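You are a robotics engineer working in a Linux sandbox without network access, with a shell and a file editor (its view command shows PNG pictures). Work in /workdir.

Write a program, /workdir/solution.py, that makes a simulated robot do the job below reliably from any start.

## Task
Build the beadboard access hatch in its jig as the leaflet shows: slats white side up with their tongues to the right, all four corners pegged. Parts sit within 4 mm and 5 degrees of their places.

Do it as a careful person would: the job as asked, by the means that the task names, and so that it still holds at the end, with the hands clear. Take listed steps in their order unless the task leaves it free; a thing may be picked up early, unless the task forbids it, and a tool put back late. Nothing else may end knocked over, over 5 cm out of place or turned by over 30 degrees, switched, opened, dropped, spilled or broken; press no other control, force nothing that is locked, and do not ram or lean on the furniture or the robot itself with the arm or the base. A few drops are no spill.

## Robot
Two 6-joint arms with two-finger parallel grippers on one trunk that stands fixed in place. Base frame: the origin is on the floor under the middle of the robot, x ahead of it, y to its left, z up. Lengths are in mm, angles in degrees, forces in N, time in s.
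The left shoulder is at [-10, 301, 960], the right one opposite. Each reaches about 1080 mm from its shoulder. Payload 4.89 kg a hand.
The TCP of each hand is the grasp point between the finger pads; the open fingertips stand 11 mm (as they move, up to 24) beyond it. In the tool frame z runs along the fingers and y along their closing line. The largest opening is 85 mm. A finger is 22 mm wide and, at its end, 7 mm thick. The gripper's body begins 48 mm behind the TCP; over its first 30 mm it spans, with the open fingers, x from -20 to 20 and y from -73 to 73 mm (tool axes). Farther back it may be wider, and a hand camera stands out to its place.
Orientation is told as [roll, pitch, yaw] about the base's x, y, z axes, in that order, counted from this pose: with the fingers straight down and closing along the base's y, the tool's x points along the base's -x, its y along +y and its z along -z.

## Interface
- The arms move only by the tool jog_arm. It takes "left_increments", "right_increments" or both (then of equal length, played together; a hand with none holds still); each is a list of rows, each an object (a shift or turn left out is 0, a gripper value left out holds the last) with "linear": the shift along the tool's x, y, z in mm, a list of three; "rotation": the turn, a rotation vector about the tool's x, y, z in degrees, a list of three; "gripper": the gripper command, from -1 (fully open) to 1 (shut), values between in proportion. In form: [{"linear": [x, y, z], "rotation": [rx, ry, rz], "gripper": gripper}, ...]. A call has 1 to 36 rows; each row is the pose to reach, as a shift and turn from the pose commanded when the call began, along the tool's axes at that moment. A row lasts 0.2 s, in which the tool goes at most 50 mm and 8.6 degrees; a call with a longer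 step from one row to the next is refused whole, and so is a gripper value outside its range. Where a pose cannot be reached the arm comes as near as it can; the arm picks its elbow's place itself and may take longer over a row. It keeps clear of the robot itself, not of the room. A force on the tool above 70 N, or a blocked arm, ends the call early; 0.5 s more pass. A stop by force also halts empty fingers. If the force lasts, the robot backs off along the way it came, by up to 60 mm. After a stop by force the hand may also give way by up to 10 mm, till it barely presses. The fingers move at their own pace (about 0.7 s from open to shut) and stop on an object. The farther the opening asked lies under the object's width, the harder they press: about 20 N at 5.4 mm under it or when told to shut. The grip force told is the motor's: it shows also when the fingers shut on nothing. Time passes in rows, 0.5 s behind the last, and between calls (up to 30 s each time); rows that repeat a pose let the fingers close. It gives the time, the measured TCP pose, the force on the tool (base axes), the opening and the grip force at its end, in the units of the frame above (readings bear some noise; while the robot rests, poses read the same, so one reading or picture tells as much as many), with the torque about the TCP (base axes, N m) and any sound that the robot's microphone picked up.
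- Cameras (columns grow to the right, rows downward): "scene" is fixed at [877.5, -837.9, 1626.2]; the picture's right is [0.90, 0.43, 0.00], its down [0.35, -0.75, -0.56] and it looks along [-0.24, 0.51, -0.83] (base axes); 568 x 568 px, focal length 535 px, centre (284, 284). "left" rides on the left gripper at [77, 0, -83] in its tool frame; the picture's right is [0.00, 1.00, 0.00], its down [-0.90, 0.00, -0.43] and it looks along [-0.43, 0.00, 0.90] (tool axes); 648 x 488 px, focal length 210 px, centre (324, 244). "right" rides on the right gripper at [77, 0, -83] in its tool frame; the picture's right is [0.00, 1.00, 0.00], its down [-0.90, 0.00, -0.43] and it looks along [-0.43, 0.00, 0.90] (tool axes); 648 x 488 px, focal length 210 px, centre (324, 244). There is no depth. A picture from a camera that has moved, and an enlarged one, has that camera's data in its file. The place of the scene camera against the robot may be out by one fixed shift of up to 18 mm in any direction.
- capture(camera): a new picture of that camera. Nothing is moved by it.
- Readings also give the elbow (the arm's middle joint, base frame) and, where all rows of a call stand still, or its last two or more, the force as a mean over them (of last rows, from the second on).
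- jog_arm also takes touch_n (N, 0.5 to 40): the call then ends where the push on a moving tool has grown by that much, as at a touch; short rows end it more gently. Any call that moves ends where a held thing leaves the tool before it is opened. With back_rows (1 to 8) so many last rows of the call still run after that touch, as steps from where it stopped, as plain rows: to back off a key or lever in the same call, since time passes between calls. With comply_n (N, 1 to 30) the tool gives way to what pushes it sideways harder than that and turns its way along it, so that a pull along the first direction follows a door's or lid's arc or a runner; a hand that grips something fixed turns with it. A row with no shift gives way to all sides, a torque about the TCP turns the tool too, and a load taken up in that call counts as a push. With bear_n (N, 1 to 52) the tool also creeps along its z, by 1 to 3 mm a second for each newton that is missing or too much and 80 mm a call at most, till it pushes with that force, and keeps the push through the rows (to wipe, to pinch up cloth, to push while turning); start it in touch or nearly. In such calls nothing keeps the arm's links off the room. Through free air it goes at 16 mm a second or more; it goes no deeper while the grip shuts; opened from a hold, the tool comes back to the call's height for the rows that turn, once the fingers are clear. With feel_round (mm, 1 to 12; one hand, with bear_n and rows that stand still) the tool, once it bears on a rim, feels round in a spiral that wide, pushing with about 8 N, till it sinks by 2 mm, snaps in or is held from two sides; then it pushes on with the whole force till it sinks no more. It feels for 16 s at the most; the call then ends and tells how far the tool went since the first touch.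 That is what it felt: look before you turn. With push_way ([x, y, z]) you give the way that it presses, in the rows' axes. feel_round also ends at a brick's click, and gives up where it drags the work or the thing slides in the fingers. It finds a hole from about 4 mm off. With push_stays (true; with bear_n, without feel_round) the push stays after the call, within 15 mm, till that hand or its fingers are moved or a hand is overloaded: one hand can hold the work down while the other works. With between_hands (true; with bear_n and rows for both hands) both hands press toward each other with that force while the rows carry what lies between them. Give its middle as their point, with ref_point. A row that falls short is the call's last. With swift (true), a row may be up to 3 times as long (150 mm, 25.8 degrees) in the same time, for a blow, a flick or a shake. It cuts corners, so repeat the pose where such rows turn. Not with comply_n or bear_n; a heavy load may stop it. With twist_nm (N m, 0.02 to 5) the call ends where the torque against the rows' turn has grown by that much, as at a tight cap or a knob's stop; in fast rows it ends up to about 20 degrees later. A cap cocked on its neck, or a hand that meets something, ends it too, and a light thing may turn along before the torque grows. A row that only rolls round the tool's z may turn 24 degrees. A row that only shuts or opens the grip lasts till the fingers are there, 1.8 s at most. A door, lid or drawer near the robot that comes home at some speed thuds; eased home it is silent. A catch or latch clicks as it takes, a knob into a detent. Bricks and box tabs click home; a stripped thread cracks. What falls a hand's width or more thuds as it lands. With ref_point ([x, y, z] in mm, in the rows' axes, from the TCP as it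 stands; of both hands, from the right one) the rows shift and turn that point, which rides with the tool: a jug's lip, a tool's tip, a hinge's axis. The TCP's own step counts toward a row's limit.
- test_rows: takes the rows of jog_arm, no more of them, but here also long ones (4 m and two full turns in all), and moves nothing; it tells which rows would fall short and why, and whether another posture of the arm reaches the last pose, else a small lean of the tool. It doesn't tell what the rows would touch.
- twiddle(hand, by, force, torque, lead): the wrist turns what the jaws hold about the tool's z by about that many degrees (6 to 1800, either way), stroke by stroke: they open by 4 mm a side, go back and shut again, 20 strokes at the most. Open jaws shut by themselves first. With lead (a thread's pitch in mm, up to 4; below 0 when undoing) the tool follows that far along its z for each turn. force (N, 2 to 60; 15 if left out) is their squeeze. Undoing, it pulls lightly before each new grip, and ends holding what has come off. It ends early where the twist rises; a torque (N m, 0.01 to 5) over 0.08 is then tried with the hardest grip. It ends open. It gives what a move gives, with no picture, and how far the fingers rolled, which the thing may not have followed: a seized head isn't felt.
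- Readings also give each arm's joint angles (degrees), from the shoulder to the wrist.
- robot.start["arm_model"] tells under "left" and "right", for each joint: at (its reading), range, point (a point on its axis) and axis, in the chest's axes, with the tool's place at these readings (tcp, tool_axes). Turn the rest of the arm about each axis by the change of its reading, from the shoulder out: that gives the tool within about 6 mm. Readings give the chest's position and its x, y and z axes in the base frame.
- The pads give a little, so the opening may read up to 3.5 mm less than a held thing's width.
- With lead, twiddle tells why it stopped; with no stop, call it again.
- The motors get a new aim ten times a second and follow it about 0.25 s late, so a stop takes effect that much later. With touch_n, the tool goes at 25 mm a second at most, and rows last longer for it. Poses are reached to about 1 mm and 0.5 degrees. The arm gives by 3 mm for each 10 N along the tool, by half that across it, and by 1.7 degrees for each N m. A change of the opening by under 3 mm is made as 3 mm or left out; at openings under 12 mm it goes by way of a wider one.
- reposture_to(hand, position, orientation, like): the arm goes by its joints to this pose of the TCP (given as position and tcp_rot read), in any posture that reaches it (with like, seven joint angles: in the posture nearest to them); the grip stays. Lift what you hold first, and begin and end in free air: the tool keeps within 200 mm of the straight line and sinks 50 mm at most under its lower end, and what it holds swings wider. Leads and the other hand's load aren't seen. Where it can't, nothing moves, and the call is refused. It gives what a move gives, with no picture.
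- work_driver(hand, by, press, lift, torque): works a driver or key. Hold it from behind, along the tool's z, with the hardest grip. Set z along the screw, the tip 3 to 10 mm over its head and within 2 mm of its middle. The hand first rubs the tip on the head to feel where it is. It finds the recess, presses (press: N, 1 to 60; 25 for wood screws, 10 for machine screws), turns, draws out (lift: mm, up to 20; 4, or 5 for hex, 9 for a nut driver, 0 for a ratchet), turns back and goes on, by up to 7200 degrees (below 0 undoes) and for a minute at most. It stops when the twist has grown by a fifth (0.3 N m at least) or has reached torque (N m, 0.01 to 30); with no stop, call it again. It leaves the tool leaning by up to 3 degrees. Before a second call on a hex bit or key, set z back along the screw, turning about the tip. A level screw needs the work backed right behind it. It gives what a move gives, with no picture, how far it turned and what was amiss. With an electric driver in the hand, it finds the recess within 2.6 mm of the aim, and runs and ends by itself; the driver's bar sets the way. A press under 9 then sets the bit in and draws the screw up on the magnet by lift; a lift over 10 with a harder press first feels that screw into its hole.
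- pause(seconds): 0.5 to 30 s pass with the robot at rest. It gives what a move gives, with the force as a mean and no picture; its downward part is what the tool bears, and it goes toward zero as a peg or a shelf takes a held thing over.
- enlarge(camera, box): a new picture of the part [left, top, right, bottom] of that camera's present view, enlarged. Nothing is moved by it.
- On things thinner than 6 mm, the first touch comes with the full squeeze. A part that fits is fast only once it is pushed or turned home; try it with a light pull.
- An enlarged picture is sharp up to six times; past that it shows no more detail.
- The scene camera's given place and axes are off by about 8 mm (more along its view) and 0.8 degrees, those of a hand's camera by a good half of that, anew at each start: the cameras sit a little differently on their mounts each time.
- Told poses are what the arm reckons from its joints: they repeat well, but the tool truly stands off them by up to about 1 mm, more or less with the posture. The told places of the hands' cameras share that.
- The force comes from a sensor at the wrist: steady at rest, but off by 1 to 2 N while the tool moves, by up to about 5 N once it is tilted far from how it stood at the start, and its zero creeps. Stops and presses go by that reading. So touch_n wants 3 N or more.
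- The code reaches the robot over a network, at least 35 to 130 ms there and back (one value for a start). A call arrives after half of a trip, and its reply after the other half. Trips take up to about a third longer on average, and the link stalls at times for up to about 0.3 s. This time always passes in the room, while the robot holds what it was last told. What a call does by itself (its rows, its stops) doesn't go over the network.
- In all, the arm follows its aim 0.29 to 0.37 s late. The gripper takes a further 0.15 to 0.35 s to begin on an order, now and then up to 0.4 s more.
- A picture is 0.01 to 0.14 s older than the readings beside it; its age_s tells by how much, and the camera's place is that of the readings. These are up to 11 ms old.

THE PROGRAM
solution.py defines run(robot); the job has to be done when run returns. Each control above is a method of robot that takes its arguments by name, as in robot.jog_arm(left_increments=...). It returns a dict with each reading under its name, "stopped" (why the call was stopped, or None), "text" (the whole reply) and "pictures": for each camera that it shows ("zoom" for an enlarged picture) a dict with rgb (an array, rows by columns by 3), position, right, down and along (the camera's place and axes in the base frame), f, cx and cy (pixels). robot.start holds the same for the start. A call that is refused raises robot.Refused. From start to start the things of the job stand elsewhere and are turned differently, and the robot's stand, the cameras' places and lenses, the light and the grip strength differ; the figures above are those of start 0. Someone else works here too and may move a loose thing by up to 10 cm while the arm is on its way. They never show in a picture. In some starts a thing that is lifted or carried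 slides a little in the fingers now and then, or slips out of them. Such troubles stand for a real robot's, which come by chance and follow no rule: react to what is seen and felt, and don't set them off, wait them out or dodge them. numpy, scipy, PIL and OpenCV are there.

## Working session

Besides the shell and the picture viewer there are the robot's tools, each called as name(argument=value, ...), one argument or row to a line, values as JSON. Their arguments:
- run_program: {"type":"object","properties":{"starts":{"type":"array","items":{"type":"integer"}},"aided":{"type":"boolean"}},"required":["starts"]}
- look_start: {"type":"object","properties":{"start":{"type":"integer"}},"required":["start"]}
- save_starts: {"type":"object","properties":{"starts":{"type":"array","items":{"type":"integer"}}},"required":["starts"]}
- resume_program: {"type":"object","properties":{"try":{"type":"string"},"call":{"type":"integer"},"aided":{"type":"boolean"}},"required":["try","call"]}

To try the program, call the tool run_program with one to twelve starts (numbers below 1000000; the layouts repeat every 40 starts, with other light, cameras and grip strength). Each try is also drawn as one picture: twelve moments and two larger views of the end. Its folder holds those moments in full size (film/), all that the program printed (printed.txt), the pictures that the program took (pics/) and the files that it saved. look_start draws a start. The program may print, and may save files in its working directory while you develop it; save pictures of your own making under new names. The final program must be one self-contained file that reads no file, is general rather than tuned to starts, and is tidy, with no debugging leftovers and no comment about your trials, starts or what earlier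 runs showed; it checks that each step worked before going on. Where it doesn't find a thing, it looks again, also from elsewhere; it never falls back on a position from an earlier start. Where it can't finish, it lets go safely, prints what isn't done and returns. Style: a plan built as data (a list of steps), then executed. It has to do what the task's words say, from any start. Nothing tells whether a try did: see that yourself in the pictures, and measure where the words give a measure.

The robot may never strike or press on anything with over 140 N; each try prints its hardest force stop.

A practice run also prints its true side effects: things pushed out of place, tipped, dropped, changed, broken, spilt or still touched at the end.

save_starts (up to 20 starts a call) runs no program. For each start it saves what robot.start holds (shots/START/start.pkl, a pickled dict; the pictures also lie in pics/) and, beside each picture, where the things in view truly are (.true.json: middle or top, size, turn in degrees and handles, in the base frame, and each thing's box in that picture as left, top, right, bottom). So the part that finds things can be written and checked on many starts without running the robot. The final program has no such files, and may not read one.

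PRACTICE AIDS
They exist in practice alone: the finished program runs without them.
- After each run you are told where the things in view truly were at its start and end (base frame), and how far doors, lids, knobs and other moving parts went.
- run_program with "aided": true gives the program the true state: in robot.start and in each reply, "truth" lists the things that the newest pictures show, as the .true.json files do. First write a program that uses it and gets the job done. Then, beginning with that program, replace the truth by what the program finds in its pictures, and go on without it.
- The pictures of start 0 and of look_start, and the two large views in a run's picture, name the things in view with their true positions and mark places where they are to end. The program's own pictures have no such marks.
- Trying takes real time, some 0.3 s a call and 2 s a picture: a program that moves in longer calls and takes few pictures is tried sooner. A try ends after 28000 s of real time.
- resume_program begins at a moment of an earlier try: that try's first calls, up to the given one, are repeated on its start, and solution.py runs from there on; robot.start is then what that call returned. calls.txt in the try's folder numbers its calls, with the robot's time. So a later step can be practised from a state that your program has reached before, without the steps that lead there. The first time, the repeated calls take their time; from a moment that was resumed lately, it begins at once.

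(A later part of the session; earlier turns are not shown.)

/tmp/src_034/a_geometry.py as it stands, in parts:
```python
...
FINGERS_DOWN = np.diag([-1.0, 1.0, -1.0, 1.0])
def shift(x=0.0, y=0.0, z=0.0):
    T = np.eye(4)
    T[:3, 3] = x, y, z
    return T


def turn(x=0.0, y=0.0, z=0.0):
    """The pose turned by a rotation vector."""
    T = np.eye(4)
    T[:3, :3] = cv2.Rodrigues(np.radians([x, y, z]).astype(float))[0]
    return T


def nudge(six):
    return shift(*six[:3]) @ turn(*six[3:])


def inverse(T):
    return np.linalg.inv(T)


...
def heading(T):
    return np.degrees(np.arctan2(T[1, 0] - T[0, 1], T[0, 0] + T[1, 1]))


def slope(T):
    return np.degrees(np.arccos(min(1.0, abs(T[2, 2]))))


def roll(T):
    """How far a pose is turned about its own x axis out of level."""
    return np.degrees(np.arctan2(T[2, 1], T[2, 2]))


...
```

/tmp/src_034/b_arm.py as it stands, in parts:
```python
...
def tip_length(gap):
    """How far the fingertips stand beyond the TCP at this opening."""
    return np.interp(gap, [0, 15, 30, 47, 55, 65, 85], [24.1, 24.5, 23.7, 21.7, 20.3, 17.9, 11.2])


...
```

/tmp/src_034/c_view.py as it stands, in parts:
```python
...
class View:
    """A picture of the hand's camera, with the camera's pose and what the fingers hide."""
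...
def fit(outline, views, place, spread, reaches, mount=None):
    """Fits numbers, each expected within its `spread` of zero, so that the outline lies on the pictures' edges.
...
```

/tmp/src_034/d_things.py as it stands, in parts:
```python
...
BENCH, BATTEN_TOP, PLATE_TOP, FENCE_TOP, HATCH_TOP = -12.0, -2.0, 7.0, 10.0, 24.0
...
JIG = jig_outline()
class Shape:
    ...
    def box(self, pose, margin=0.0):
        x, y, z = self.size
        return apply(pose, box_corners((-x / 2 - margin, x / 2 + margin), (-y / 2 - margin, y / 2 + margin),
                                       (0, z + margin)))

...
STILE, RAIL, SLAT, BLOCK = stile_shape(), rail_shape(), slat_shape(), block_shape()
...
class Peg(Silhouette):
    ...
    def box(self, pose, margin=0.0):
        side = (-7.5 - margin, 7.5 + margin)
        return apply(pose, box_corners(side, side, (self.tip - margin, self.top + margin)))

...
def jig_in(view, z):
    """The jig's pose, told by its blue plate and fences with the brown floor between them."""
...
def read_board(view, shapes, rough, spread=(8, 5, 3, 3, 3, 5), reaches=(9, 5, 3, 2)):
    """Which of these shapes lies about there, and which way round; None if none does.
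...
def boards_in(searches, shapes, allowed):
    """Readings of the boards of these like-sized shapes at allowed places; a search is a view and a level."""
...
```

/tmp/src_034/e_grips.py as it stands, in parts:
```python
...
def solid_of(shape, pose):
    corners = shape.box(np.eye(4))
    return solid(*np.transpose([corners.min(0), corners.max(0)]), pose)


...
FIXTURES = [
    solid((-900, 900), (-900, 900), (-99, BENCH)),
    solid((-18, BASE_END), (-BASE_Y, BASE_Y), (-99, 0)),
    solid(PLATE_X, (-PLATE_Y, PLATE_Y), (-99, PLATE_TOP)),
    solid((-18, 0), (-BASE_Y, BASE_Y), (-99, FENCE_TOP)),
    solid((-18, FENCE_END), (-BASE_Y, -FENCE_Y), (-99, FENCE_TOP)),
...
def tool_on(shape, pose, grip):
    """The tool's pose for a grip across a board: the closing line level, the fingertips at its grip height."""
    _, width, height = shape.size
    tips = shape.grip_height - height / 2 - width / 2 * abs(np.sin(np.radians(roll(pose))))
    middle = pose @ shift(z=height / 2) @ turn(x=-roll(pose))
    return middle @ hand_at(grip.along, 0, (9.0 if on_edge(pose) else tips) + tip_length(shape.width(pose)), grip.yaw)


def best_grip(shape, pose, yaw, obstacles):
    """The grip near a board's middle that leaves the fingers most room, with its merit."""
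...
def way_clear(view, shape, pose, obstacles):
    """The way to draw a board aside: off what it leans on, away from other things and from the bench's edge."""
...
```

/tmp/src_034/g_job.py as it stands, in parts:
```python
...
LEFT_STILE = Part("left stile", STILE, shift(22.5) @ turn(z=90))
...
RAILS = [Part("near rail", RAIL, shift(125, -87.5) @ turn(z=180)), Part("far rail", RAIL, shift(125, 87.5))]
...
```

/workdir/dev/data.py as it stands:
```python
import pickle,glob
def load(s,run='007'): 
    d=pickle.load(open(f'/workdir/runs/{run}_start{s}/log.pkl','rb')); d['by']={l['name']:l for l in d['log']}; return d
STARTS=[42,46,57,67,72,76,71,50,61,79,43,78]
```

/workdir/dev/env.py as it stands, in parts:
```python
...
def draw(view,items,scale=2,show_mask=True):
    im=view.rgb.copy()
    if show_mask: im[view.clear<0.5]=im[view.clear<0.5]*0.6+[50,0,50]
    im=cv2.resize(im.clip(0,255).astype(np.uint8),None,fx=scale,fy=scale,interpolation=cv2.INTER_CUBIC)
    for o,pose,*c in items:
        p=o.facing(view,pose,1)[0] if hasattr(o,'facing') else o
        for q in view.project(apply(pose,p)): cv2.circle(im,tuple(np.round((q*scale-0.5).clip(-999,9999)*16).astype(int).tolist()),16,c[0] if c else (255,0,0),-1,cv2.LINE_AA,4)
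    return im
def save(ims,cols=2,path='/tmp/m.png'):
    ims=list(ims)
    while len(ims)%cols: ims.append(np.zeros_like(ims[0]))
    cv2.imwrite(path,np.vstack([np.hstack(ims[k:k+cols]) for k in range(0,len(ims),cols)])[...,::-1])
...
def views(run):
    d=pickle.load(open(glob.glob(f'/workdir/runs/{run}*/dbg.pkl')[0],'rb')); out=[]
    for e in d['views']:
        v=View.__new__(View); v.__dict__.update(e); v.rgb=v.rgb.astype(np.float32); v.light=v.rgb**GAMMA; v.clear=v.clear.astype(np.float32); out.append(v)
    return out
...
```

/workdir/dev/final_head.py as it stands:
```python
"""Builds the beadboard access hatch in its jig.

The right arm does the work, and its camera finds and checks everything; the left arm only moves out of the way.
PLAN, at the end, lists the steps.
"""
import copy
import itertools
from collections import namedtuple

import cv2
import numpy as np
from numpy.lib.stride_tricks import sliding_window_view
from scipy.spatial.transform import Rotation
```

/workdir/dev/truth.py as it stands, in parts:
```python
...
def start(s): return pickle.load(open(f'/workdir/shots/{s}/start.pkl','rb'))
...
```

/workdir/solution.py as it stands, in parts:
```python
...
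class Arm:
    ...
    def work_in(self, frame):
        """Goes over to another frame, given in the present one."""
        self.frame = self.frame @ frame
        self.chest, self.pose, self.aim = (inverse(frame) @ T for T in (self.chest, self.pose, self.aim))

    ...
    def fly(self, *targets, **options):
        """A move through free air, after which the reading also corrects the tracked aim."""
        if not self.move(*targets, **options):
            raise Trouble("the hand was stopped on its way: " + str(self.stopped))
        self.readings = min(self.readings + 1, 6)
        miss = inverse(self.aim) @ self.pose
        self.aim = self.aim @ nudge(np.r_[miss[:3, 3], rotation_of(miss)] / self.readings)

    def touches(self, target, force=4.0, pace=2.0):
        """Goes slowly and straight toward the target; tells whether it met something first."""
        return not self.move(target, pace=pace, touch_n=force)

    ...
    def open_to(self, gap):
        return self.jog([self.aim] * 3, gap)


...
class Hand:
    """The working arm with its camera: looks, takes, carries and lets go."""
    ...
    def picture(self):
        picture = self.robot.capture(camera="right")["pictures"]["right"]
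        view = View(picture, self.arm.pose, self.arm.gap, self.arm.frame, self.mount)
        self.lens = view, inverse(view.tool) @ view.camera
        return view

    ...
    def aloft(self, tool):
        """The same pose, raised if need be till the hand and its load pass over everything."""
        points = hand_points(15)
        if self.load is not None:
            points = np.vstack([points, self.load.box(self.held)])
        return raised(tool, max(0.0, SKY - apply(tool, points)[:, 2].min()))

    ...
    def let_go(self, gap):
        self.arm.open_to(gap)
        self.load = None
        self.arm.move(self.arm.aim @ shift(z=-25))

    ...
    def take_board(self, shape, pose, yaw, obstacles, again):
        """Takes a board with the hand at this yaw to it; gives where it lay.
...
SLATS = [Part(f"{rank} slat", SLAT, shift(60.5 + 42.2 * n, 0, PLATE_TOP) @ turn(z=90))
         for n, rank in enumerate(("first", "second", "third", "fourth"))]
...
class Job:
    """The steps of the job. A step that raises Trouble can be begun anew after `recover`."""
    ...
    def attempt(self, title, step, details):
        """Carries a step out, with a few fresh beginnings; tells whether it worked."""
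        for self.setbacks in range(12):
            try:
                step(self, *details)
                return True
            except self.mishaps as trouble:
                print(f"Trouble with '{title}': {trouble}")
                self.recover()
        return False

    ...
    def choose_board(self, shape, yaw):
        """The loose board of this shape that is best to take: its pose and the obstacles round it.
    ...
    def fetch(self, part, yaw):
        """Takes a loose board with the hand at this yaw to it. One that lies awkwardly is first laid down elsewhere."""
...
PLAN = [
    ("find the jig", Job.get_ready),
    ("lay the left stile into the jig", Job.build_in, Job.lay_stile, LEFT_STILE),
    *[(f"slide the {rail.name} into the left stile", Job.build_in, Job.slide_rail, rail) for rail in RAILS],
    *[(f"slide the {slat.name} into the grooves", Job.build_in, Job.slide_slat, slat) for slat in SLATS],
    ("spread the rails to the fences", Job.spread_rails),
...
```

View /tmp/m305.png

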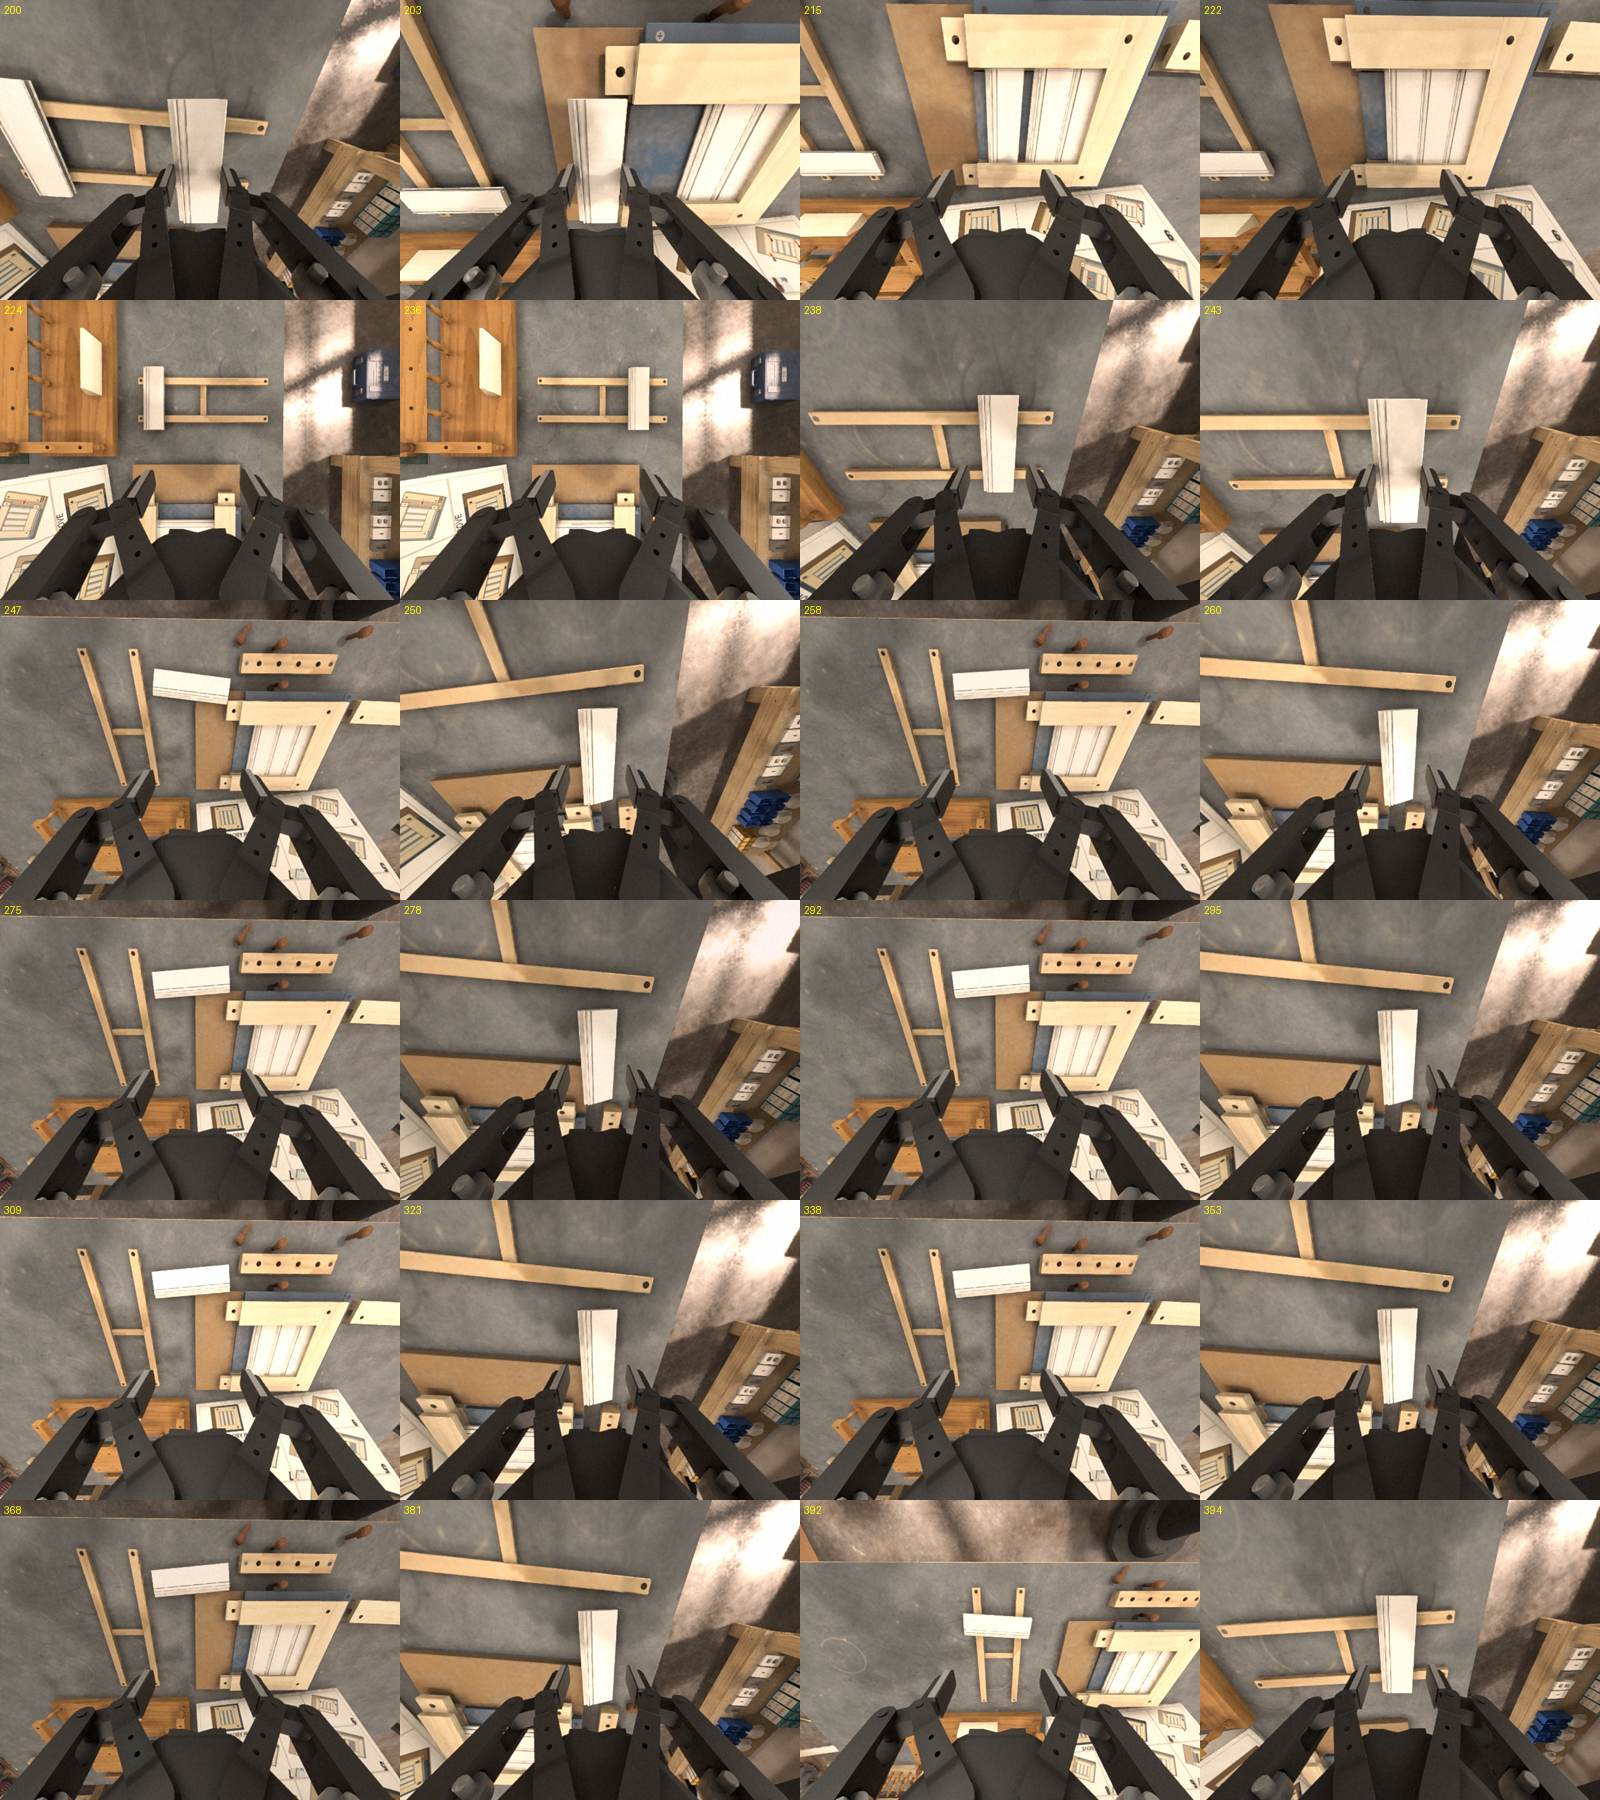

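```bash
cd /workdir && cat dev/env.py; cat dev/head.py; ls dev; cat dev/inject.py | head -120
```

```text
import sys,glob,time; sys.path.insert(0,'/workdir/dev')
from data import *
for f in ['/workdir/dev/head.py']+sorted(glob.glob('/workdir/src/[a-z]_*.py')): exec(compile(open(f).read(),f,'exec'))
np.set_printoptions(precision=2,suppress=True,linewidth=200)
def draw(view,items,scale=2,show_mask=True):
    im=view.rgb.copy()
    if show_mask: im[view.clear<0.5]=im[view.clear<0.5]*0.6+[50,0,50]
    im=cv2.resize(im.clip(0,255).astype(np.uint8),None,fx=scale,fy=scale,interpolation=cv2.INTER_CUBIC)
    for o,pose,*c in items:
        p=o.facing(view,pose,1)[0] if hasattr(o,'facing') else o
        for q in view.project(apply(pose,p)): cv2.circle(im,tuple(np.round((q*scale-0.5).clip(-999,9999)*16).astype(int).tolist()),16,c[0] if c else (255,0,0),-1,cv2.LINE_AA,4)
    return im
def save(ims,cols=2,path='/tmp/m.png'):
    ims=list(ims)
    while len(ims)%cols: ims.append(np.zeros_like(ims[0]))
    cv2.imwrite(path,np.vstack([np.hstack(ims[k:k+cols]) for k in range(0,len(ims),cols)])[...,::-1])
def calibrated(s):
    d=load(s); l=d['by']['survey']; v=View(l['pic'],l['tool'],85)
    J=jig_in(v,752)
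    mk=lambda n,J,m=np.eye(4): View(d['by'][n]['pic'],inverse(J)@d['by'][n]['tool'],85,J,m)
    V=[mk(n,J) for n in ['cal0','cal1','cal2','cal3']]
    x,sup=fit(JIG,V,lambda x:shift(*x[:3])@turn(z=x[3]),[20,20,10,3,6,6,6,1,1,1],[14,8,4,3,2,1.5],mount=lambda x:nudge(x[4:]))
    J=J@shift(*x[:3])@turn(z=x[3])
    return d,J,x,sup,{n:mk(n,J,nudge(x[4:])) for n in d['by']}
def views(run):
    d=pickle.load(open(glob.glob(f'/workdir/runs/{run}*/dbg.pkl')[0],'rb')); out=[]
    for e in d['views']:
        v=View.__new__(View); v.__dict__.update(e); v.rgb=v.rgb.astype(np.float32); v.light=v.rgb**GAMMA; v.clear=v.clear.astype(np.float32); out.append(v)
    return out
def small(im,f): return cv2.resize(im,None,fx=f,fy=f,interpolation=cv2.INTER_AREA)
import copy
import itertools
from collections import namedtuple
import pickle
import cv2
import numpy as np
from numpy.lib.stride_tricks import sliding_window_view
from scipy.spatial.transform import Rotation
np.set_printoptions(precision=2, suppress=True, linewidth=200)
class DBG:
    views, lines = [], []
    def view(v):
        DBG.views.append(dict(rgb=v.rgb.astype(np.uint8), f=v.f, centre=v.centre, told=v.told, tool=v.tool, camera=v.camera, clear=v.clear.astype(np.uint8)))
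        log("   [pic %d]" % (len(DBG.views) - 1))
    def read(arm, reply):
        side = arm.side
        arm.force = (reply.get(side + "_mean force") or reply[side + "_wrist_force"]) @ arm.frame[:3, :3]
        arm.moment = reply[side + "_moment"] @ arm.frame[:3, :3]
        arm.squeeze = reply[side + "_finger_force"]
        if reply["stopped"] and "as was asked" not in reply["stopped"] and "left the tool" not in reply["stopped"]:
            log("  STOP", reply["stopped"][:200], arm.pose[:3, 3])
    def save(job):
        pickle.dump(dict(views=DBG.views, frame=job.arm.frame, mount=job.hand.mount), open("dbg.pkl", "wb"))
        open("log.txt", "w").write("\n".join(DBG.lines) + "\n")
        DBG.views.clear(); DBG.lines.clear()
def log(*a): DBG.lines.append(" ".join("%.2f" % x if isinstance(x, float) else str(x) for x in a))
def six(T): return np.r_[T[:3, 3], rotation_of(T)]
a_tmp.py
ba0.py
build.sh
collect.py
data.py
drops.py
e_tmp.py
ed.py
env.py
final_head.py
head.py
inject.py
jigdims.py
l.sh
lay.py
lint.py
meas.py
mk.py
mont.py
only_pegs.py
reach.py
s.sh
show.py
slatdata.py
t1.py
t2.py
t3.py
t4.py
t5.py
t6.py
t_bars.py
t_drop.py
t_drop2.py
t_hover.py
t_stats.py
t_surv.py
truth.py
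x0.py
x1.py
x2.py
x3.py


# ---------------- dev only: deliberate drops to practise the recovery
class INJ:
    rng = None; armed = False; done = set(); job = None; truth = None
    PARTS = None
class Proxy:
    def __init__(s, r): s.__dict__['r'] = r
    def __getattr__(s, n):
        a = getattr(s.r, n)
        if n not in ('capture', 'enlarge'): return a
        def f(**k):
            out = a(**k); INJ.truth = out.get('truth'); return out
        return f
_view = DBG.view
def view2(v):
    _view(v); DBG.views[-1]['truth'] = INJ.truth
    DBG.views[-1]['built'] = [(s.name, p) for s, p in INJ.job.built.values()]
    DBG.views[-1]['left_at'] = INJ.job.left_at
DBG.view = view2
_bring, _travel, _move, _init, _run, _set_peg = Job.bring, Hand.travel, Arm.move, Job.__init__, run, Job.set_peg
def init(self, robot):
    _init(self, robot); INJ.job = self; INJ.done = set(); INJ.armed = False
    INJ.rng = np.random.default_rng(int(abs(sum(robot.start['right_position']) * 100 + robot.start['pictures']['right']['rgb'].sum() % 9973)))
def bring(self, part, place, yaw):
    INJ.armed = part.name not in INJ.done and part.name
    INJ.place = place
    try: _bring(self, part, place, yaw)
    finally: INJ.armed = False
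def set_peg(self, hole):
    name = str(np.sign(hole[:2] - [125, 0]))
    INJ.armed = name not in INJ.done and name
    INJ.place = shift(*hole)
    try: return _set_peg(self, hole)
    finally: INJ.armed = False
def move(self, *targets, pace=45.0, gap=None, **options):
    hand = INJ.job.hand
    if INJ.armed and hand.load is not None and not options and np.linalg.norm((targets[-1] @ hand.held - INJ.place)[:2, 3]) < 10:
        INJ.done.add(INJ.armed); INJ.armed = False
        poses = [self.aim]
        for t in targets: poses += self.between(poses[-1], t, pace)
        poses = poses[1:]
        near = [k for k, T in enumerate(poses) if -130 < (T @ hand.held)[0, 3] < 340] or [0]
        k = int(INJ.rng.choice(near))
        if k > 20:
            self.jog(poses[:k - 10]); poses, k = poses[k - 10:], 10
        poses = (poses + poses[-1:] * 3)[:k + 3]
        if INJECT_EDGE and hand.load in (STILE, RAIL) and INJ.rng.random() < 0.5:
            here = self.aim @ hand.held
            for a in (62, -62):
                T = at_height(hand.load.rolled(here, a) , 8) @ inverse(hand.held)
                if clearance(T, 45, FIXTURES) > 3 and self.reaches(T):
                    poses = self.between(self.aim, T, 30); k = len(poses) + 1; poses += poses[-1:] * 4
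                    poses += [T @ shift(z=-20)]
                    break
        rows = []
        for n, T in enumerate(poses):
            step = inverse(self.aim) @ T
            rows.append({"linear": step[:3, 3].tolist(), "rotation": rotation_of(step).tolist()})
            if n >= k: rows[-1]["gripper"] = float(np.clip(1 - (self.gap + 8) / 42.5, -1, 1))
        self.read(self.robot.jog_arm(right_increments=rows)); self.aim = self.pose
        self.jog([self.aim] * 2); self.jog([raised(self.aim, 30)]); self.open_to(hand.asked)
        log("  INJECTED drop at", six(poses[k] @ hand.held))
        raise Trouble("injected drop")
    return _move(self, *targets, pace=pace, gap=gap, **options)
Job.__init__, Job.bring, Arm.move = init, bring, move
if INJECT_PEGS: Job.set_peg, Job.bring = set_peg, _bring
else: PLAN[:] = PLAN[:10]
def run(robot):
    _run(Proxy(robot))
```

```bash
cd /workdir/dev && cat > r305.py <<'E'
from env import *
import json
from PIL import Image
R='/workdir/runs/035_start305/pics/'
def mk(n,J=np.eye(4),m=np.eye(4),gap=85):
    j=json.load(open(R+f'{n:03d}_right.json')); j['rgb']=np.array(Image.open(R+f'{n:03d}_right.png').convert('RGB'))
    cam=shift(*j['position']); cam[:3,:3]=np.transpose([j['right'],j['down'],j['along']])
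    seat=shift(77,0,-83); a=np.array([-0.43,0,0.9]); a/=np.linalg.norm(a); seat[:3,:3]=np.transpose([[0,1,0],np.cross(a,[0,1,0]),a])
    return View(j,inverse(J)@cam@inverse(seat),gap,J,m)
J=jig_in(mk(5),752)
V=[mk(n,J) for n in (7,10,14,17)]
x,sup=fit(JIG,V,lambda x:shift(*x[:3])@turn(z=x[3]),[20,20,10,3,6,6,6,1,1,1],[14,8,4,3,2,1.5],mount=lambda x:nudge(x[4:]))
J=J@shift(*x[:3])@turn(z=x[3]); M=nudge(x[4:]); print(J,sup)
if __name__=='__main__':
  ims=[]
  for n,h in ((247,250),(258,260),(275,278),(292,295),(309,323),(338,353),(368,381)):
    v=mk(n,J,M)
    rs=[r for r in boards_in([(v,BATTEN_TOP),(v,FENCE_TOP)],[SLAT],lambda x,y:y<-120)]
    print(n,[(r.pose[:3,3].round(1),round(heading(r.pose)),round(roll(r.pose)),round(slope(r.pose)),round(r.support,2)) for r in rs])
    w=mk(h,J,M,59)
    p=rs[0].pose if rs else p
    r=read_board(w,[SLAT],p,(8,5,5,6,6,5),(9,5,3,2,1.5)); p=r.pose
    obst=FIXTURES+[solid_of(q.shape,q.pose) for q in (LEFT_STILE,*RAILS)]
    g=best_grip(SLAT,p,0 if abs(heading(w.tool@FINGERS_DOWN)-heading(p))%360<90 else 180,obst)
    print('   ',h,p[:3,3].round(1),round(heading(p)),'roll',round(roll(p)),'slope',round(slope(p)),round(r.support,2),g,'way',way_clear(w,SLAT,p,obst),'tool',w.tool[:3,3],'tips',tool_on(SLAT,p,g[1])[2,3]-tip_length(47), 'corners z',SLAT.box(p)[:,2])
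    ims.append(draw(w,[(SLAT.outline,p)],1,False))
  save(ims[:4],2)
E
python3 r305.py
```

```text
[[  0.71   0.7    0.   702.35]
 [ -0.7    0.71   0.    31.38]
 [  0.     0.     1.   751.89]
 [  0.     0.     0.     1.  ]] 0.96973293768546
247 [(array([ 302. , -133.7,   -3.2]), 174, -15, 15, np.float64(1.0))]
    250 [ 302.  -133.6   -2. ] 173 roll -17 slope 17 0.93 (3.4, Grip(yaw=0, along=-15, room=9)) way [ -2.78 -22.8 ] tool [ 316.21 -136.64   64.54] tips -8.110768024675165 corners z [  1.91  11.47 -11.7   -2.13   7.76  17.32  -5.85   3.72]
258 [(array([ 302.4, -138.1,   -4.5]), -176, -17, 17, np.float64(1.0))]
    260 [ 302.4 -138.    -3.5] -176 roll -19 slope 19 0.99 (3.4, Grip(yaw=0, along=-15, room=9)) way [  1.52 -22.6 ] tool [ 316.69 -138.08   61.67] tips -9.876313364894386 corners z [  4.92  14.35 -10.62  -1.18   3.72  13.16 -11.82  -2.38]
275 [(array([ 301.9, -141. ,   -5.1]), -175, -16, 16, np.float64(1.0))]
    278 [ 301.7 -140.7   -4.2] -175 roll -18 slope 18 0.98 (3.4, Grip(yaw=0, along=-15, room=9)) way [  1.86 -22.75] tool [ 316.44 -141.26   62.35] tips -10.037902226084196 corners z [  3.69  13.2  -10.83  -1.32   2.52  12.03 -12.    -2.49]
292 [(array([ 301.9, -142.5,   -5.2]), -175, -15, 15, np.float64(1.0))]
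    295 [ 302.2 -142.6   -4.4] -175 roll -17 slope 17 0.98 (3.4, Grip(yaw=0, along=-15, room=9)) way [  2.01 -22.89] tool [ 317.   -142.71   61.97] tips -9.75494583928796 corners z [  2.95  12.52 -10.64  -1.07   1.94  11.51 -11.65  -2.08]
309 [(array([ 301.9, -143. ,   -4.7]), -175, -15, 15, np.float64(1.0))]
    323 [ 301.9 -143.2   -4.6] -175 roll -17 slope 17 0.98 (3.4, Grip(yaw=0, along=-15, room=9)) way [  2.1  -22.89] tool [ 315.87 -143.79   61.69] tips -9.927540203430642 corners z [  2.8   12.37 -10.75  -1.18   1.63  11.2  -11.92  -2.34]
338 [(array([ 301.4, -144.4,   -5.2]), -175, -15, 15, np.float64(1.0))]
    353 [ 301.2 -144.4   -4.8] -174 roll -16 slope 16 0.98 (3.4, Grip(yaw=0, along=-15, room=9)) way [  2.27 -22.95] tool [ 314.97 -144.99   61.85] tips -9.878493827314966 corners z [  2.37  11.98 -10.66  -1.06   1.06  10.67 -11.97  -2.36]
368 [(array([ 302. , -145. ,   -5.4]), -175, -14, 14, np.float64(1.0))]
    381 [ 301.9 -145.    -4.8] -175 roll -16 slope 16 0.98 (3.4, Grip(yaw=0, along=-15, room=9)) way [  2.14 -22.97] tool [ 315.94 -145.3    62.66] tips -9.844593730300943 corners z [  2.33  11.94 -10.63  -1.02   1.03  10.64 -11.93  -2.32]
```

```bash
cd /workdir && cat dev/only_pegs.py; grep -n -A22 "def take(self" src/f_hand.py; grep -n -A24 "def draw(self" src/f_hand.py; cat dev/ed.py; grep -h "did not get the" runs/0[23]*/printed.txt | sort | uniq -c; grep -c "did not get the" runs/0[23]*/printed.txt | grep -v ":0"
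```

```text
def only_pegs(job):
    job.vacated = [(STILE, shift(250) @ turn(z=90))]
    plain = Job.loose_pegs
    job.loose_pegs = lambda: (o for o in plain(job) if job.setbacks or 50 < o[0][0] < 205 and -158 < o[0][1] < -130)
    job.fetch_peg(np.array([32, 91.5, 24.0]))
    job.hand.picture()


PLAN[1:] = [("peg the test", only_pegs)]
106:    def take(self, shape, pose, tool, opening, asked):
107-        """Comes down round a thing from just over it, shuts the fingers and lifts it."""
108-        arm = self.arm
109-        touched = arm.touches(tool, 5.0, 3.0)
110-        if arm.pose[2, 3] > tool[2, 3] + (1.5 if touched else 5.0):
111-            log("  met", arm.pose[2, 3] - tool[2, 3], arm.stopped)
112-            self.baulked.append(tool)
113-            raise Missed(f"the fingers did not get down round the {shape.name}")
114-        shut = arm.open_to(asked)
115-        self.load, self.held, self.asked = shape, inverse(arm.pose) @ pose, asked
116-        log("  grip", arm.gap, arm.squeeze, arm.force, six(inverse(tool) @ arm.pose))
117-        if not shut or not self.holds() or arm.gap > opening - 1.5:
118-            self.let_go(opening)
119-            raise Missed(f"the fingers did not get the {shape.name}")
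120-        arm.fly(raised(arm.aim, 30), pace=15.0)
121-
122-    def unbaulked(self, grips):
123-        """The same grips, with a large drawback added to those like one for which the fingers did not get down."""
124-        def count(tool):
125-            return sum(apart(tool, other)[0] < 15 and abs(tool[:3, 1] @ other[:3, 1]) > 0.9 for other in self.baulked)
126-
127-        return [(tool, width, drawback + 8 * count(tool)) for tool, width, drawback in grips]
128-
158:    def draw(self, shape, pose, way):
159-        """Sets two fingertips lightly on a board and draws it along."""
160-        arm = self.arm
161-        along = (heading(pose) + 90) % 180 - 90
162-        leaning = (along - 90, 46) if abs(along) < 25 else (-90, 14)
163-        stances = [(along + 90, 46, 0), (along - 90, 46, 0), *((*leaning, lean) for lean in range(20, 51, 5)), (-110, 14, 50)]
164-        for yaw, opening, lean in stances:
165-            tool = hand_at(*apply(pose, (0, 0, shape.size[2])), yaw, lean) @ shift(11 * (lean > 0), 0, -tip_length(opening))
166-            if arm.reaches(tool) and arm.reaches(self.aloft(tool)) and arm.reaches(shift(*way) @ tool):
167-                break
168-        else:
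169-            raise Trouble(f"the {shape.name} is out of reach")
170-        self.travel(raised(tool, 18), opening)
171-        if not arm.touches(raised(tool, -20), 4.0):
172-            raise Trouble(f"the {shape.name} is not where it was seen")
173-        log("  drawing", lean, yaw, way, arm.pose[2, 3] - tool[2, 3], arm.force)
174-        arm.move(raised(arm.aim, -1.5))
175-        log("    pressed", arm.pose[2, 3] - tool[2, 3], arm.force)
176-        arm.touches(shift(*way) @ arm.aim, 15.0, 5.0)
177-        log("    drawn", (arm.pose - tool)[:3, 3], arm.force, arm.stopped)
178-        arm.fly(self.aloft(arm.aim))
179-
180-    def take_board(self, shape, pose, yaw, obstacles, again):
181-        """Takes a board with the hand at this yaw to it; gives where it lay.
182-
def sub(path, a, b, count=1):
    path='/workdir/src/'+path; s=open(path).read(); assert a in s, (path,a); open(path,'w').write(s.replace(a,b,count))
def between(path, a, b, new):
    path='/workdir/src/'+path; s=open(path).read(); i=s.index(a); j=s.index(b,i) if b else len(s); open(path,'w').write(s[:i]+new+s[j:])
      1 Trouble with 'peg the far left corner': the fingers did not get the peg
      2 Trouble with 'peg the far right corner': the fingers did not get the peg
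     10 Trouble with 'peg the near left corner': the fingers did not get the peg
      1 Trouble with 'peg the near right corner': the fingers did not get the peg
      1 Trouble with 'peg the test': the fingers did not get the peg
      4 Trouble with 'slide the first slat into the grooves': the fingers did not get the slat
      7 Trouble with 'slide the fourth slat into the grooves': the fingers did not get the slat
      1 Trouble with 'slide the right stile onto the tenons': the fingers did not get the stile
runs/023_start17/printed.txt:1
runs/023_start2/printed.txt:4
runs/023_start23/printed.txt:1
runs/023_start29/printed.txt:2
runs/023_start9/printed.txt:8
runs/027_start10/printed.txt:1
runs/027_start32/printed.txt:1
runs/031_start97/printed.txt:1
runs/033_start243/printed.txt:1
runs/035_start304/printed.txt:1
runs/035_start305/printed.txt:6
```

```bash
cd /workdir && ls shots | head -3; cd dev && cat > mk305.py <<'E'
import subprocess,pickle,glob,sys
from r305 import *
subprocess.run(['python3','/workdir/dev/mk.py'])
model=pickle.load(open(sorted(glob.glob('/workdir/shots/*/start.pkl'))[0],'rb'))['arm_model']
open('/workdir/solution.py','a').write(f'''

_J=np.array({J.tolist()}); _M=np.array({M.tolist()})
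def resumed(job):
    job.arm.work_in(_J); job.hand.mount=_M
    job.built={{p.name:(p.shape,p.pose) for p in (LEFT_STILE,*RAILS,*SLATS[:3])}}
    job.vacated=[(SLAT,shift(450,-140,-2)@turn(z=180))]
    job.left_at=shift(302,-140,0)
    job.arm.fly(job.hand.aloft(job.arm.aim))
def fetch_only(job):
    job.setbacks+=1
    job.fetch(SLATS[3],0)
PLAN[:]=[("resume",resumed),("fetch",fetch_only)]
_attempt=Job.attempt
_run=run
def run(robot):
    robot.start.setdefault("arm_model",{model!r})
    _run(robot)
''')
E
python3 mk305.py; cd ..; sed -i 's/for self.setbacks in range(12)/for self.setbacks in range(3)/' solution.py; grep -n "array(" solution.py | tail -2 | cut -c1-300; python3 -c "import solution"
```

```text
0
1
10
1883 lines
[[  0.71   0.7    0.   702.35]
 [ -0.7    0.71   0.    31.38]
 [  0.     0.     1.   751.89]
 [  0.     0.     0.     1.  ]] 0.96973293768546
1851:        holes = np.array([corner.hole for corner in CORNERS])
1886:_J=np.array([[0.7105938877487196, 0.7036023924733059, 0.0, 702.3450033227523], [-0.7036023924733059, 0.7105938877487196, 0.0, 31.37674656314261], [0.0, 0.0, 1.0, 751.8909622270412], [0.0, 0.0, 0.0, 1.0]]); _M=np.array([[0.9999117764894893, -0.001693119485967405, 0.013174694836693758, 0.42457102
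```

resume_program(
  try="035_start305",
  call=233,
)

```text
start 305: the program ran to its end; ended at 643 s after 44 calls; force stops 0; side effects: none; picture: runs/036_start305/film.png
truly, at the start (base frame, mm): grooved stile middle [480.0, 2.0, 752.0], turned -146.0 degrees; tenoned rail middle [604.0, 115.0, 752.0], turned -50.0 degrees; grooved stile middle [539.0, 75.0, 752.0], turned 43.0 degrees; tenoned rail middle [650.0, 179.0, 752.0], turned -41.0 degrees; beadboard slat middle [913.0, -393.0, 755.0], turned 46.0 degrees; button peg middle [697.0, -160.0, 757.0], turned 180.0 degrees; beadboard slat middle [967.0, -341.0, 755.0], turned 45.0 degrees; button peg middle [564.0, -135.0, 757.0], turned 63.0 degrees; beadboard slat middle [1021.0, -287.0, 755.0], turned 45.0 degrees; button peg middle [669.0, -217.0, 757.0], turned -55.0 degrees; beadboard slat middle [1076.0, -233.0, 755.0], turned 45.0 degrees; button peg middle [792.0, -256.0, 757.0], turned 41.0 degrees; leaflet middle [938.0, 163.0, 873.0], turned -37.0 degrees
truly, at the end (base frame, mm): grooved stile middle [719.0, 16.0, 764.0], turned -45.0 degrees; tenoned rail middle [730.0, -119.0, 764.0], turned -45.0 degrees; grooved stile middle [539.0, 75.0, 752.0], turned 43.0 degrees; tenoned rail middle [854.0, 6.0, 764.0], turned 135.0 degrees; beadboard slat middle [746.0, -11.0, 764.0], turned -45.0 degrees; button peg middle [697.0, -160.0, 757.0], turned 180.0 degrees; beadboard slat middle [776.0, -41.0, 764.0], turned -45.0 degrees; button peg middle [564.0, -135.0, 757.0], turned 63.0 degrees; beadboard slat middle [807.0, -70.0, 764.0], turned -45.0 degrees; button peg middle [669.0, -217.0, 757.0], turned -55.0 degrees; beadboard slat middle [816.0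, -283.0, 752.0], turned 51.0 degrees; button peg middle [697.0, -271.0, 746.0], turned 77.0 degrees
Trouble with 'fetch': the fingers did not get the slat
Trouble with 'fetch': the fingers did not get the slat
Trouble with 'fetch': the fingers did not get the slat
Not done: fetch
```

```bash
cd /workdir && cat runs/036_start305/log.txt | cut -c1-260
```

```text
== resume
== fetch
   [pic 0]
    shows slat 1.00 1.00 2.35 2.64 0.99
    shows slat 0.50 1.00 2.42 0.96 0.85
    shows slat 0.24 1.00 2.19 0.96 0.86
    shows slat 0.11 1.00 1.46 0.69 0.62
    shows slat 0.08 1.00 1.16 0.92 0.53
    shows slat 0.12 1.00 1.07 1.01 0.90
    shows slat 0.28 0.51 1.10 0.70 0.88
    shows slat 0.97 1.00 2.34 2.63 0.99
    shows slat 0.60 1.00 2.62 1.35 0.87
    shows slat 0.09 1.00 2.72 1.16 0.88
    shows slat 0.09 0.84 1.16 0.92 0.53
    shows slat 0.08 0.91 1.02 1.09 0.86
    shows slat 0.09 0.69 1.12 1.51 0.92
    shows slat 0.23 0.60 1.05 1.39 0.83
    shows slat 0.66 1.00 2.30 2.72 0.99
    shows slat 0.75 1.00 1.76 0.99 0.97
    shows slat 0.70 1.00 2.41 1.07 0.90
    shows slat 0.23 0.31 0.96 1.23 0.91
    shows slat 0.45 1.00 0.97 0.44 0.44
    shows slat 0.02 0.79 1.12 0.87 0.43
    shows slat 0.58 1.00 1.34 0.85 0.55
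  seen [('slat', 302.0, -142.0, -3.0, -175, 15)]
   [pic 1]
    shows slat 0.99 1.00 2.23 2.74 0.97
  hover slat [-0.87 -1.48  0.28 -2.14  0.19  0.09] z -2.5 slope 17.5 0.99 1.24 (0, -15, 9) [ 302.42 -141.67   -3.22   -0.57   23.53 -173.93]
  grip 35.20 0.00 [-0.54 -0.22 -0.37] [ 0.27  0.61 -0.66 -0.    0.06  0.01]
  TROUBLE the fingers did not get the slat [ 318.16 -140.75   38.51] 56.40
   [pic 2]
    shows slat 1.00 1.00 2.29 2.65 0.99
    shows slat 0.12 1.00 2.47 0.98 0.88
    shows slat 0.21 1.00 2.17 1.00 0.86
    shows slat 0.10 1.00 1.44 0.68 0.62
    shows slat 0.13 0.53 1.51 1.27 0.73
    shows slat 0.09 0.97 0.97 0.97 0.86
    shows slat 0.15 0.53 1.14 1.51 0.95
    shows slat 0.92 1.00 2.29 2.57 0.99
    shows slat 0.60 1.00 2.55 1.39 0.87
    shows slat 0.10 1.00 3.05 1.21 0.91
    shows slat 0.13 0.91 1.07 1.06 0.89
    shows slat 0.14 0.65 1.18 1.33 0.95
    shows slat 0.24 0.47 1.11 0.73 0.84
    shows slat 0.36 1.00 1.03 0.98 0.74
    shows slat 1.00 1.00 2.30 2.56 0.99
    shows slat 0.76 1.00 1.70 0.99 0.98
    shows slat 0.72 1.00 2.12 2.50 0.90
    shows slat 0.14 0.17 0.95 1.03 0.91
    shows slat 0.42 1.00 1.04 0.48 0.48
    shows slat 0.58 1.00 1.90 1.11 0.71
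    shows slat 0.09 1.00 0.81 0.89 0.42
  seen [('slat', 302.0, -136.0, -2.0, -175, 17)]
   [pic 3]
    shows slat 0.98 1.00 2.18 2.69 0.98
  hover slat [-0.74 -1.62  0.07 -3.82  0.1   0.06] z -1.1 slope 21.2 0.98 1.23 (0, -15, 9) [ 301.97 -135.83   -1.67   -0.74   26.56 -173.4 ]
  grip 35.60 0.70 [-0.5  -0.37 -0.41] [ 0.17 -0.03 -0.19 -0.1   0.07  0.1 ]
  drawing 0 94.68 [  1.85 -22.29] 1.08 [-0.64 -0.63  0.  ]
    pressed 0.98 [-0.71  0.14  3.6 ]
    drawn [  1.38 -22.48  -0.02] [-0.35 -0.07 -0.9 ] None
  TROUBLE the fingers did not get the slat [ 304.63 -160.2    65.51] 46.40
   [pic 4]
    shows slat 1.00 1.00 2.38 2.63 0.99
    shows slat 0.23 1.00 2.19 0.93 0.82
    shows slat 0.21 1.00 2.32 0.97 0.87
    shows slat 0.11 1.00 1.43 0.66 0.60
    shows slat 0.12 1.00 0.97 1.04 0.90
    shows slat 0.13 1.00 1.15 0.90 0.52
    shows slat 0.13 0.65 1.12 1.52 0.94
    shows slat 1.00 1.00 2.38 2.63 0.99
    shows slat 0.60 1.00 2.41 1.28 0.81
    shows slat 0.23 1.00 2.63 1.24 0.91
    shows slat 0.07 1.00 0.98 1.06 0.91
    shows slat 0.14 0.64 1.17 1.25 0.92
    shows slat 0.29 0.58 1.10 1.39 0.85
    shows slat 0.30 0.79 1.03 0.98 0.75
    shows slat 0.67 1.00 2.34 2.66 0.99
    shows slat 0.76 1.00 1.70 0.99 0.98
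    shows slat 0.71 1.00 2.16 2.56 0.91
    shows slat 0.21 0.09 0.90 1.25 0.87
    shows slat 0.15 0.75 0.89 0.41 0.40
    shows slat 0.58 1.00 1.79 1.03 0.65
    shows slat 0.72 0.00 2.53 0.98 0.98
  seen [('slat', 302.0, -140.0, -3.0, -175, 16)]
   [pic 5]
    shows slat 0.96 1.00 2.13 2.78 0.98
  hover slat [-1.35 -0.96  0.05 -2.15  0.2   0.04] z -2.3 slope 17.8 0.96 1.21 (0, -15, 9) [ 301.86 -140.47   -2.63   -0.83   23.87 -173.58]
  grip 35.20 0.40 [-0.4  -0.27 -0.22] [-0.1   0.16 -0.17 -0.   -0.02  0.28]
  drawing 0 94.84 [  1.95 -22.77] 1.19 [-0.36 -0.63  0.8 ]
    pressed 1.19 [-0.29 -0.99  2.2 ]
    drawn [  2.06 -22.72  -0.31] [-0.28  0.14  0.1 ] None
  TROUBLE the fingers did not get the slat [ 305.17 -165.43   65.81] 46.40
```

```bash
cd /workdir && cat >> solution.py <<'E'

def take(self, shape, pose, tool, opening, asked):
    arm=self.arm
    arm.touches(tool,5.0,3.0)
    self.picture()
    for g in (52,48,44,40,35):
        arm.open_to(g); log("  gap",g,arm.gap,arm.squeeze,arm.force,arm.pose[:3,3]); self.picture()
    self.let_go(opening)
Hand.take=take
def fetch_only(job):
    job.setbacks+=1
    pose,obst=job.choose_board(SLAT,0)
    job.hand.take_board(SLAT,pose,0,obst,False)
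PLAN[:]=[("resume",resumed),("fetch",fetch_only)]
E
```

```text
(no output)
```

resume_program(
  try="035_start305",
  call=233,
)

```text
start 305: the program ran to its end; ended at 574 s after 21 calls; force stops 0; side effects: none; picture: runs/037_start305/film.png
truly, at the start (base frame, mm): grooved stile middle [480.0, 2.0, 752.0], turned -146.0 degrees; tenoned rail middle [604.0, 115.0, 752.0], turned -50.0 degrees; grooved stile middle [539.0, 75.0, 752.0], turned 43.0 degrees; tenoned rail middle [650.0, 179.0, 752.0], turned -41.0 degrees; beadboard slat middle [913.0, -393.0, 755.0], turned 46.0 degrees; button peg middle [697.0, -160.0, 757.0], turned 180.0 degrees; beadboard slat middle [967.0, -341.0, 755.0], turned 45.0 degrees; button peg middle [564.0, -135.0, 757.0], turned 63.0 degrees; beadboard slat middle [1021.0, -287.0, 755.0], turned 45.0 degrees; button peg middle [669.0, -217.0, 757.0], turned -55.0 degrees; beadboard slat middle [1076.0, -233.0, 755.0], turned 45.0 degrees; button peg middle [792.0, -256.0, 757.0], turned 41.0 degrees; leaflet middle [938.0, 163.0, 873.0], turned -37.0 degrees
truly, at the end (base frame, mm): grooved stile middle [719.0, 16.0, 764.0], turned -45.0 degrees; tenoned rail middle [730.0, -119.0, 764.0], turned -45.0 degrees; grooved stile middle [539.0, 75.0, 752.0], turned 43.0 degrees; tenoned rail middle [854.0, 6.0, 764.0], turned 135.0 degrees; beadboard slat middle [746.0, -11.0, 764.0], turned -45.0 degrees; button peg middle [697.0, -160.0, 757.0], turned 180.0 degrees; beadboard slat middle [776.0, -41.0, 764.0], turned -45.0 degrees; button peg middle [564.0, -135.0, 757.0], turned 63.0 degrees; beadboard slat middle [807.0, -70.0, 764.0], turned -45.0 degrees; button peg middle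 [669.0, -217.0, 757.0], turned -55.0 degrees; beadboard slat middle [820.0, -278.0, 753.0], turned 50.0 degrees; button peg middle [697.0, -271.0, 746.0], turned 77.0 degrees; finished sample shelf middle [1245.0, -156.0, 792.0], turned 135.0 degrees
```

```bash
cd /workdir && grep -v shows runs/037_start305/log.txt | cut -c1-260; cd dev; python3 -c "
from env import *
V=views('037')
save([cv2.resize(v.rgb[120:440,164:484].astype(np.uint8),None,fx=1.6,fy=1.6,interpolation=cv2.INTER_CUBIC) for v in V[2:8]],3)"
```

```text
== resume
== fetch
   [pic 0]
  seen [('slat', 302.0, -142.0, -3.0, -175, 16)]
   [pic 1]
  hover slat [-0.84 -1.56  0.06 -2.16  0.53  0.13] z -2.5 slope 17.8 0.97 1.22 (0, -15, 9) [ 302.44 -141.83   -2.94   -0.95   23.85 -173.84]
   [pic 2]
  gap 52 52.40 0.10 [-0.39 -0.13 -0.28] [ 318.38 -141.1    13.81]
   [pic 3]
  gap 48 48.40 0.10 [-0.4  -0.13 -0.26] [ 318.38 -141.1    13.81]
   [pic 4]
  gap 44 54.00 0.10 [-0.58 -0.17 -0.22] [ 318.37 -141.24   13.81]
   [pic 5]
  gap 40 40.40 0.50 [-0.69 -0.12 -0.02] [ 318.45 -141.17   13.91]
   [pic 6]
  gap 35 35.20 0.10 [-0.55 -0.07 -0.23] [ 318.45 -141.17   14.01]
   [pic 7]
```

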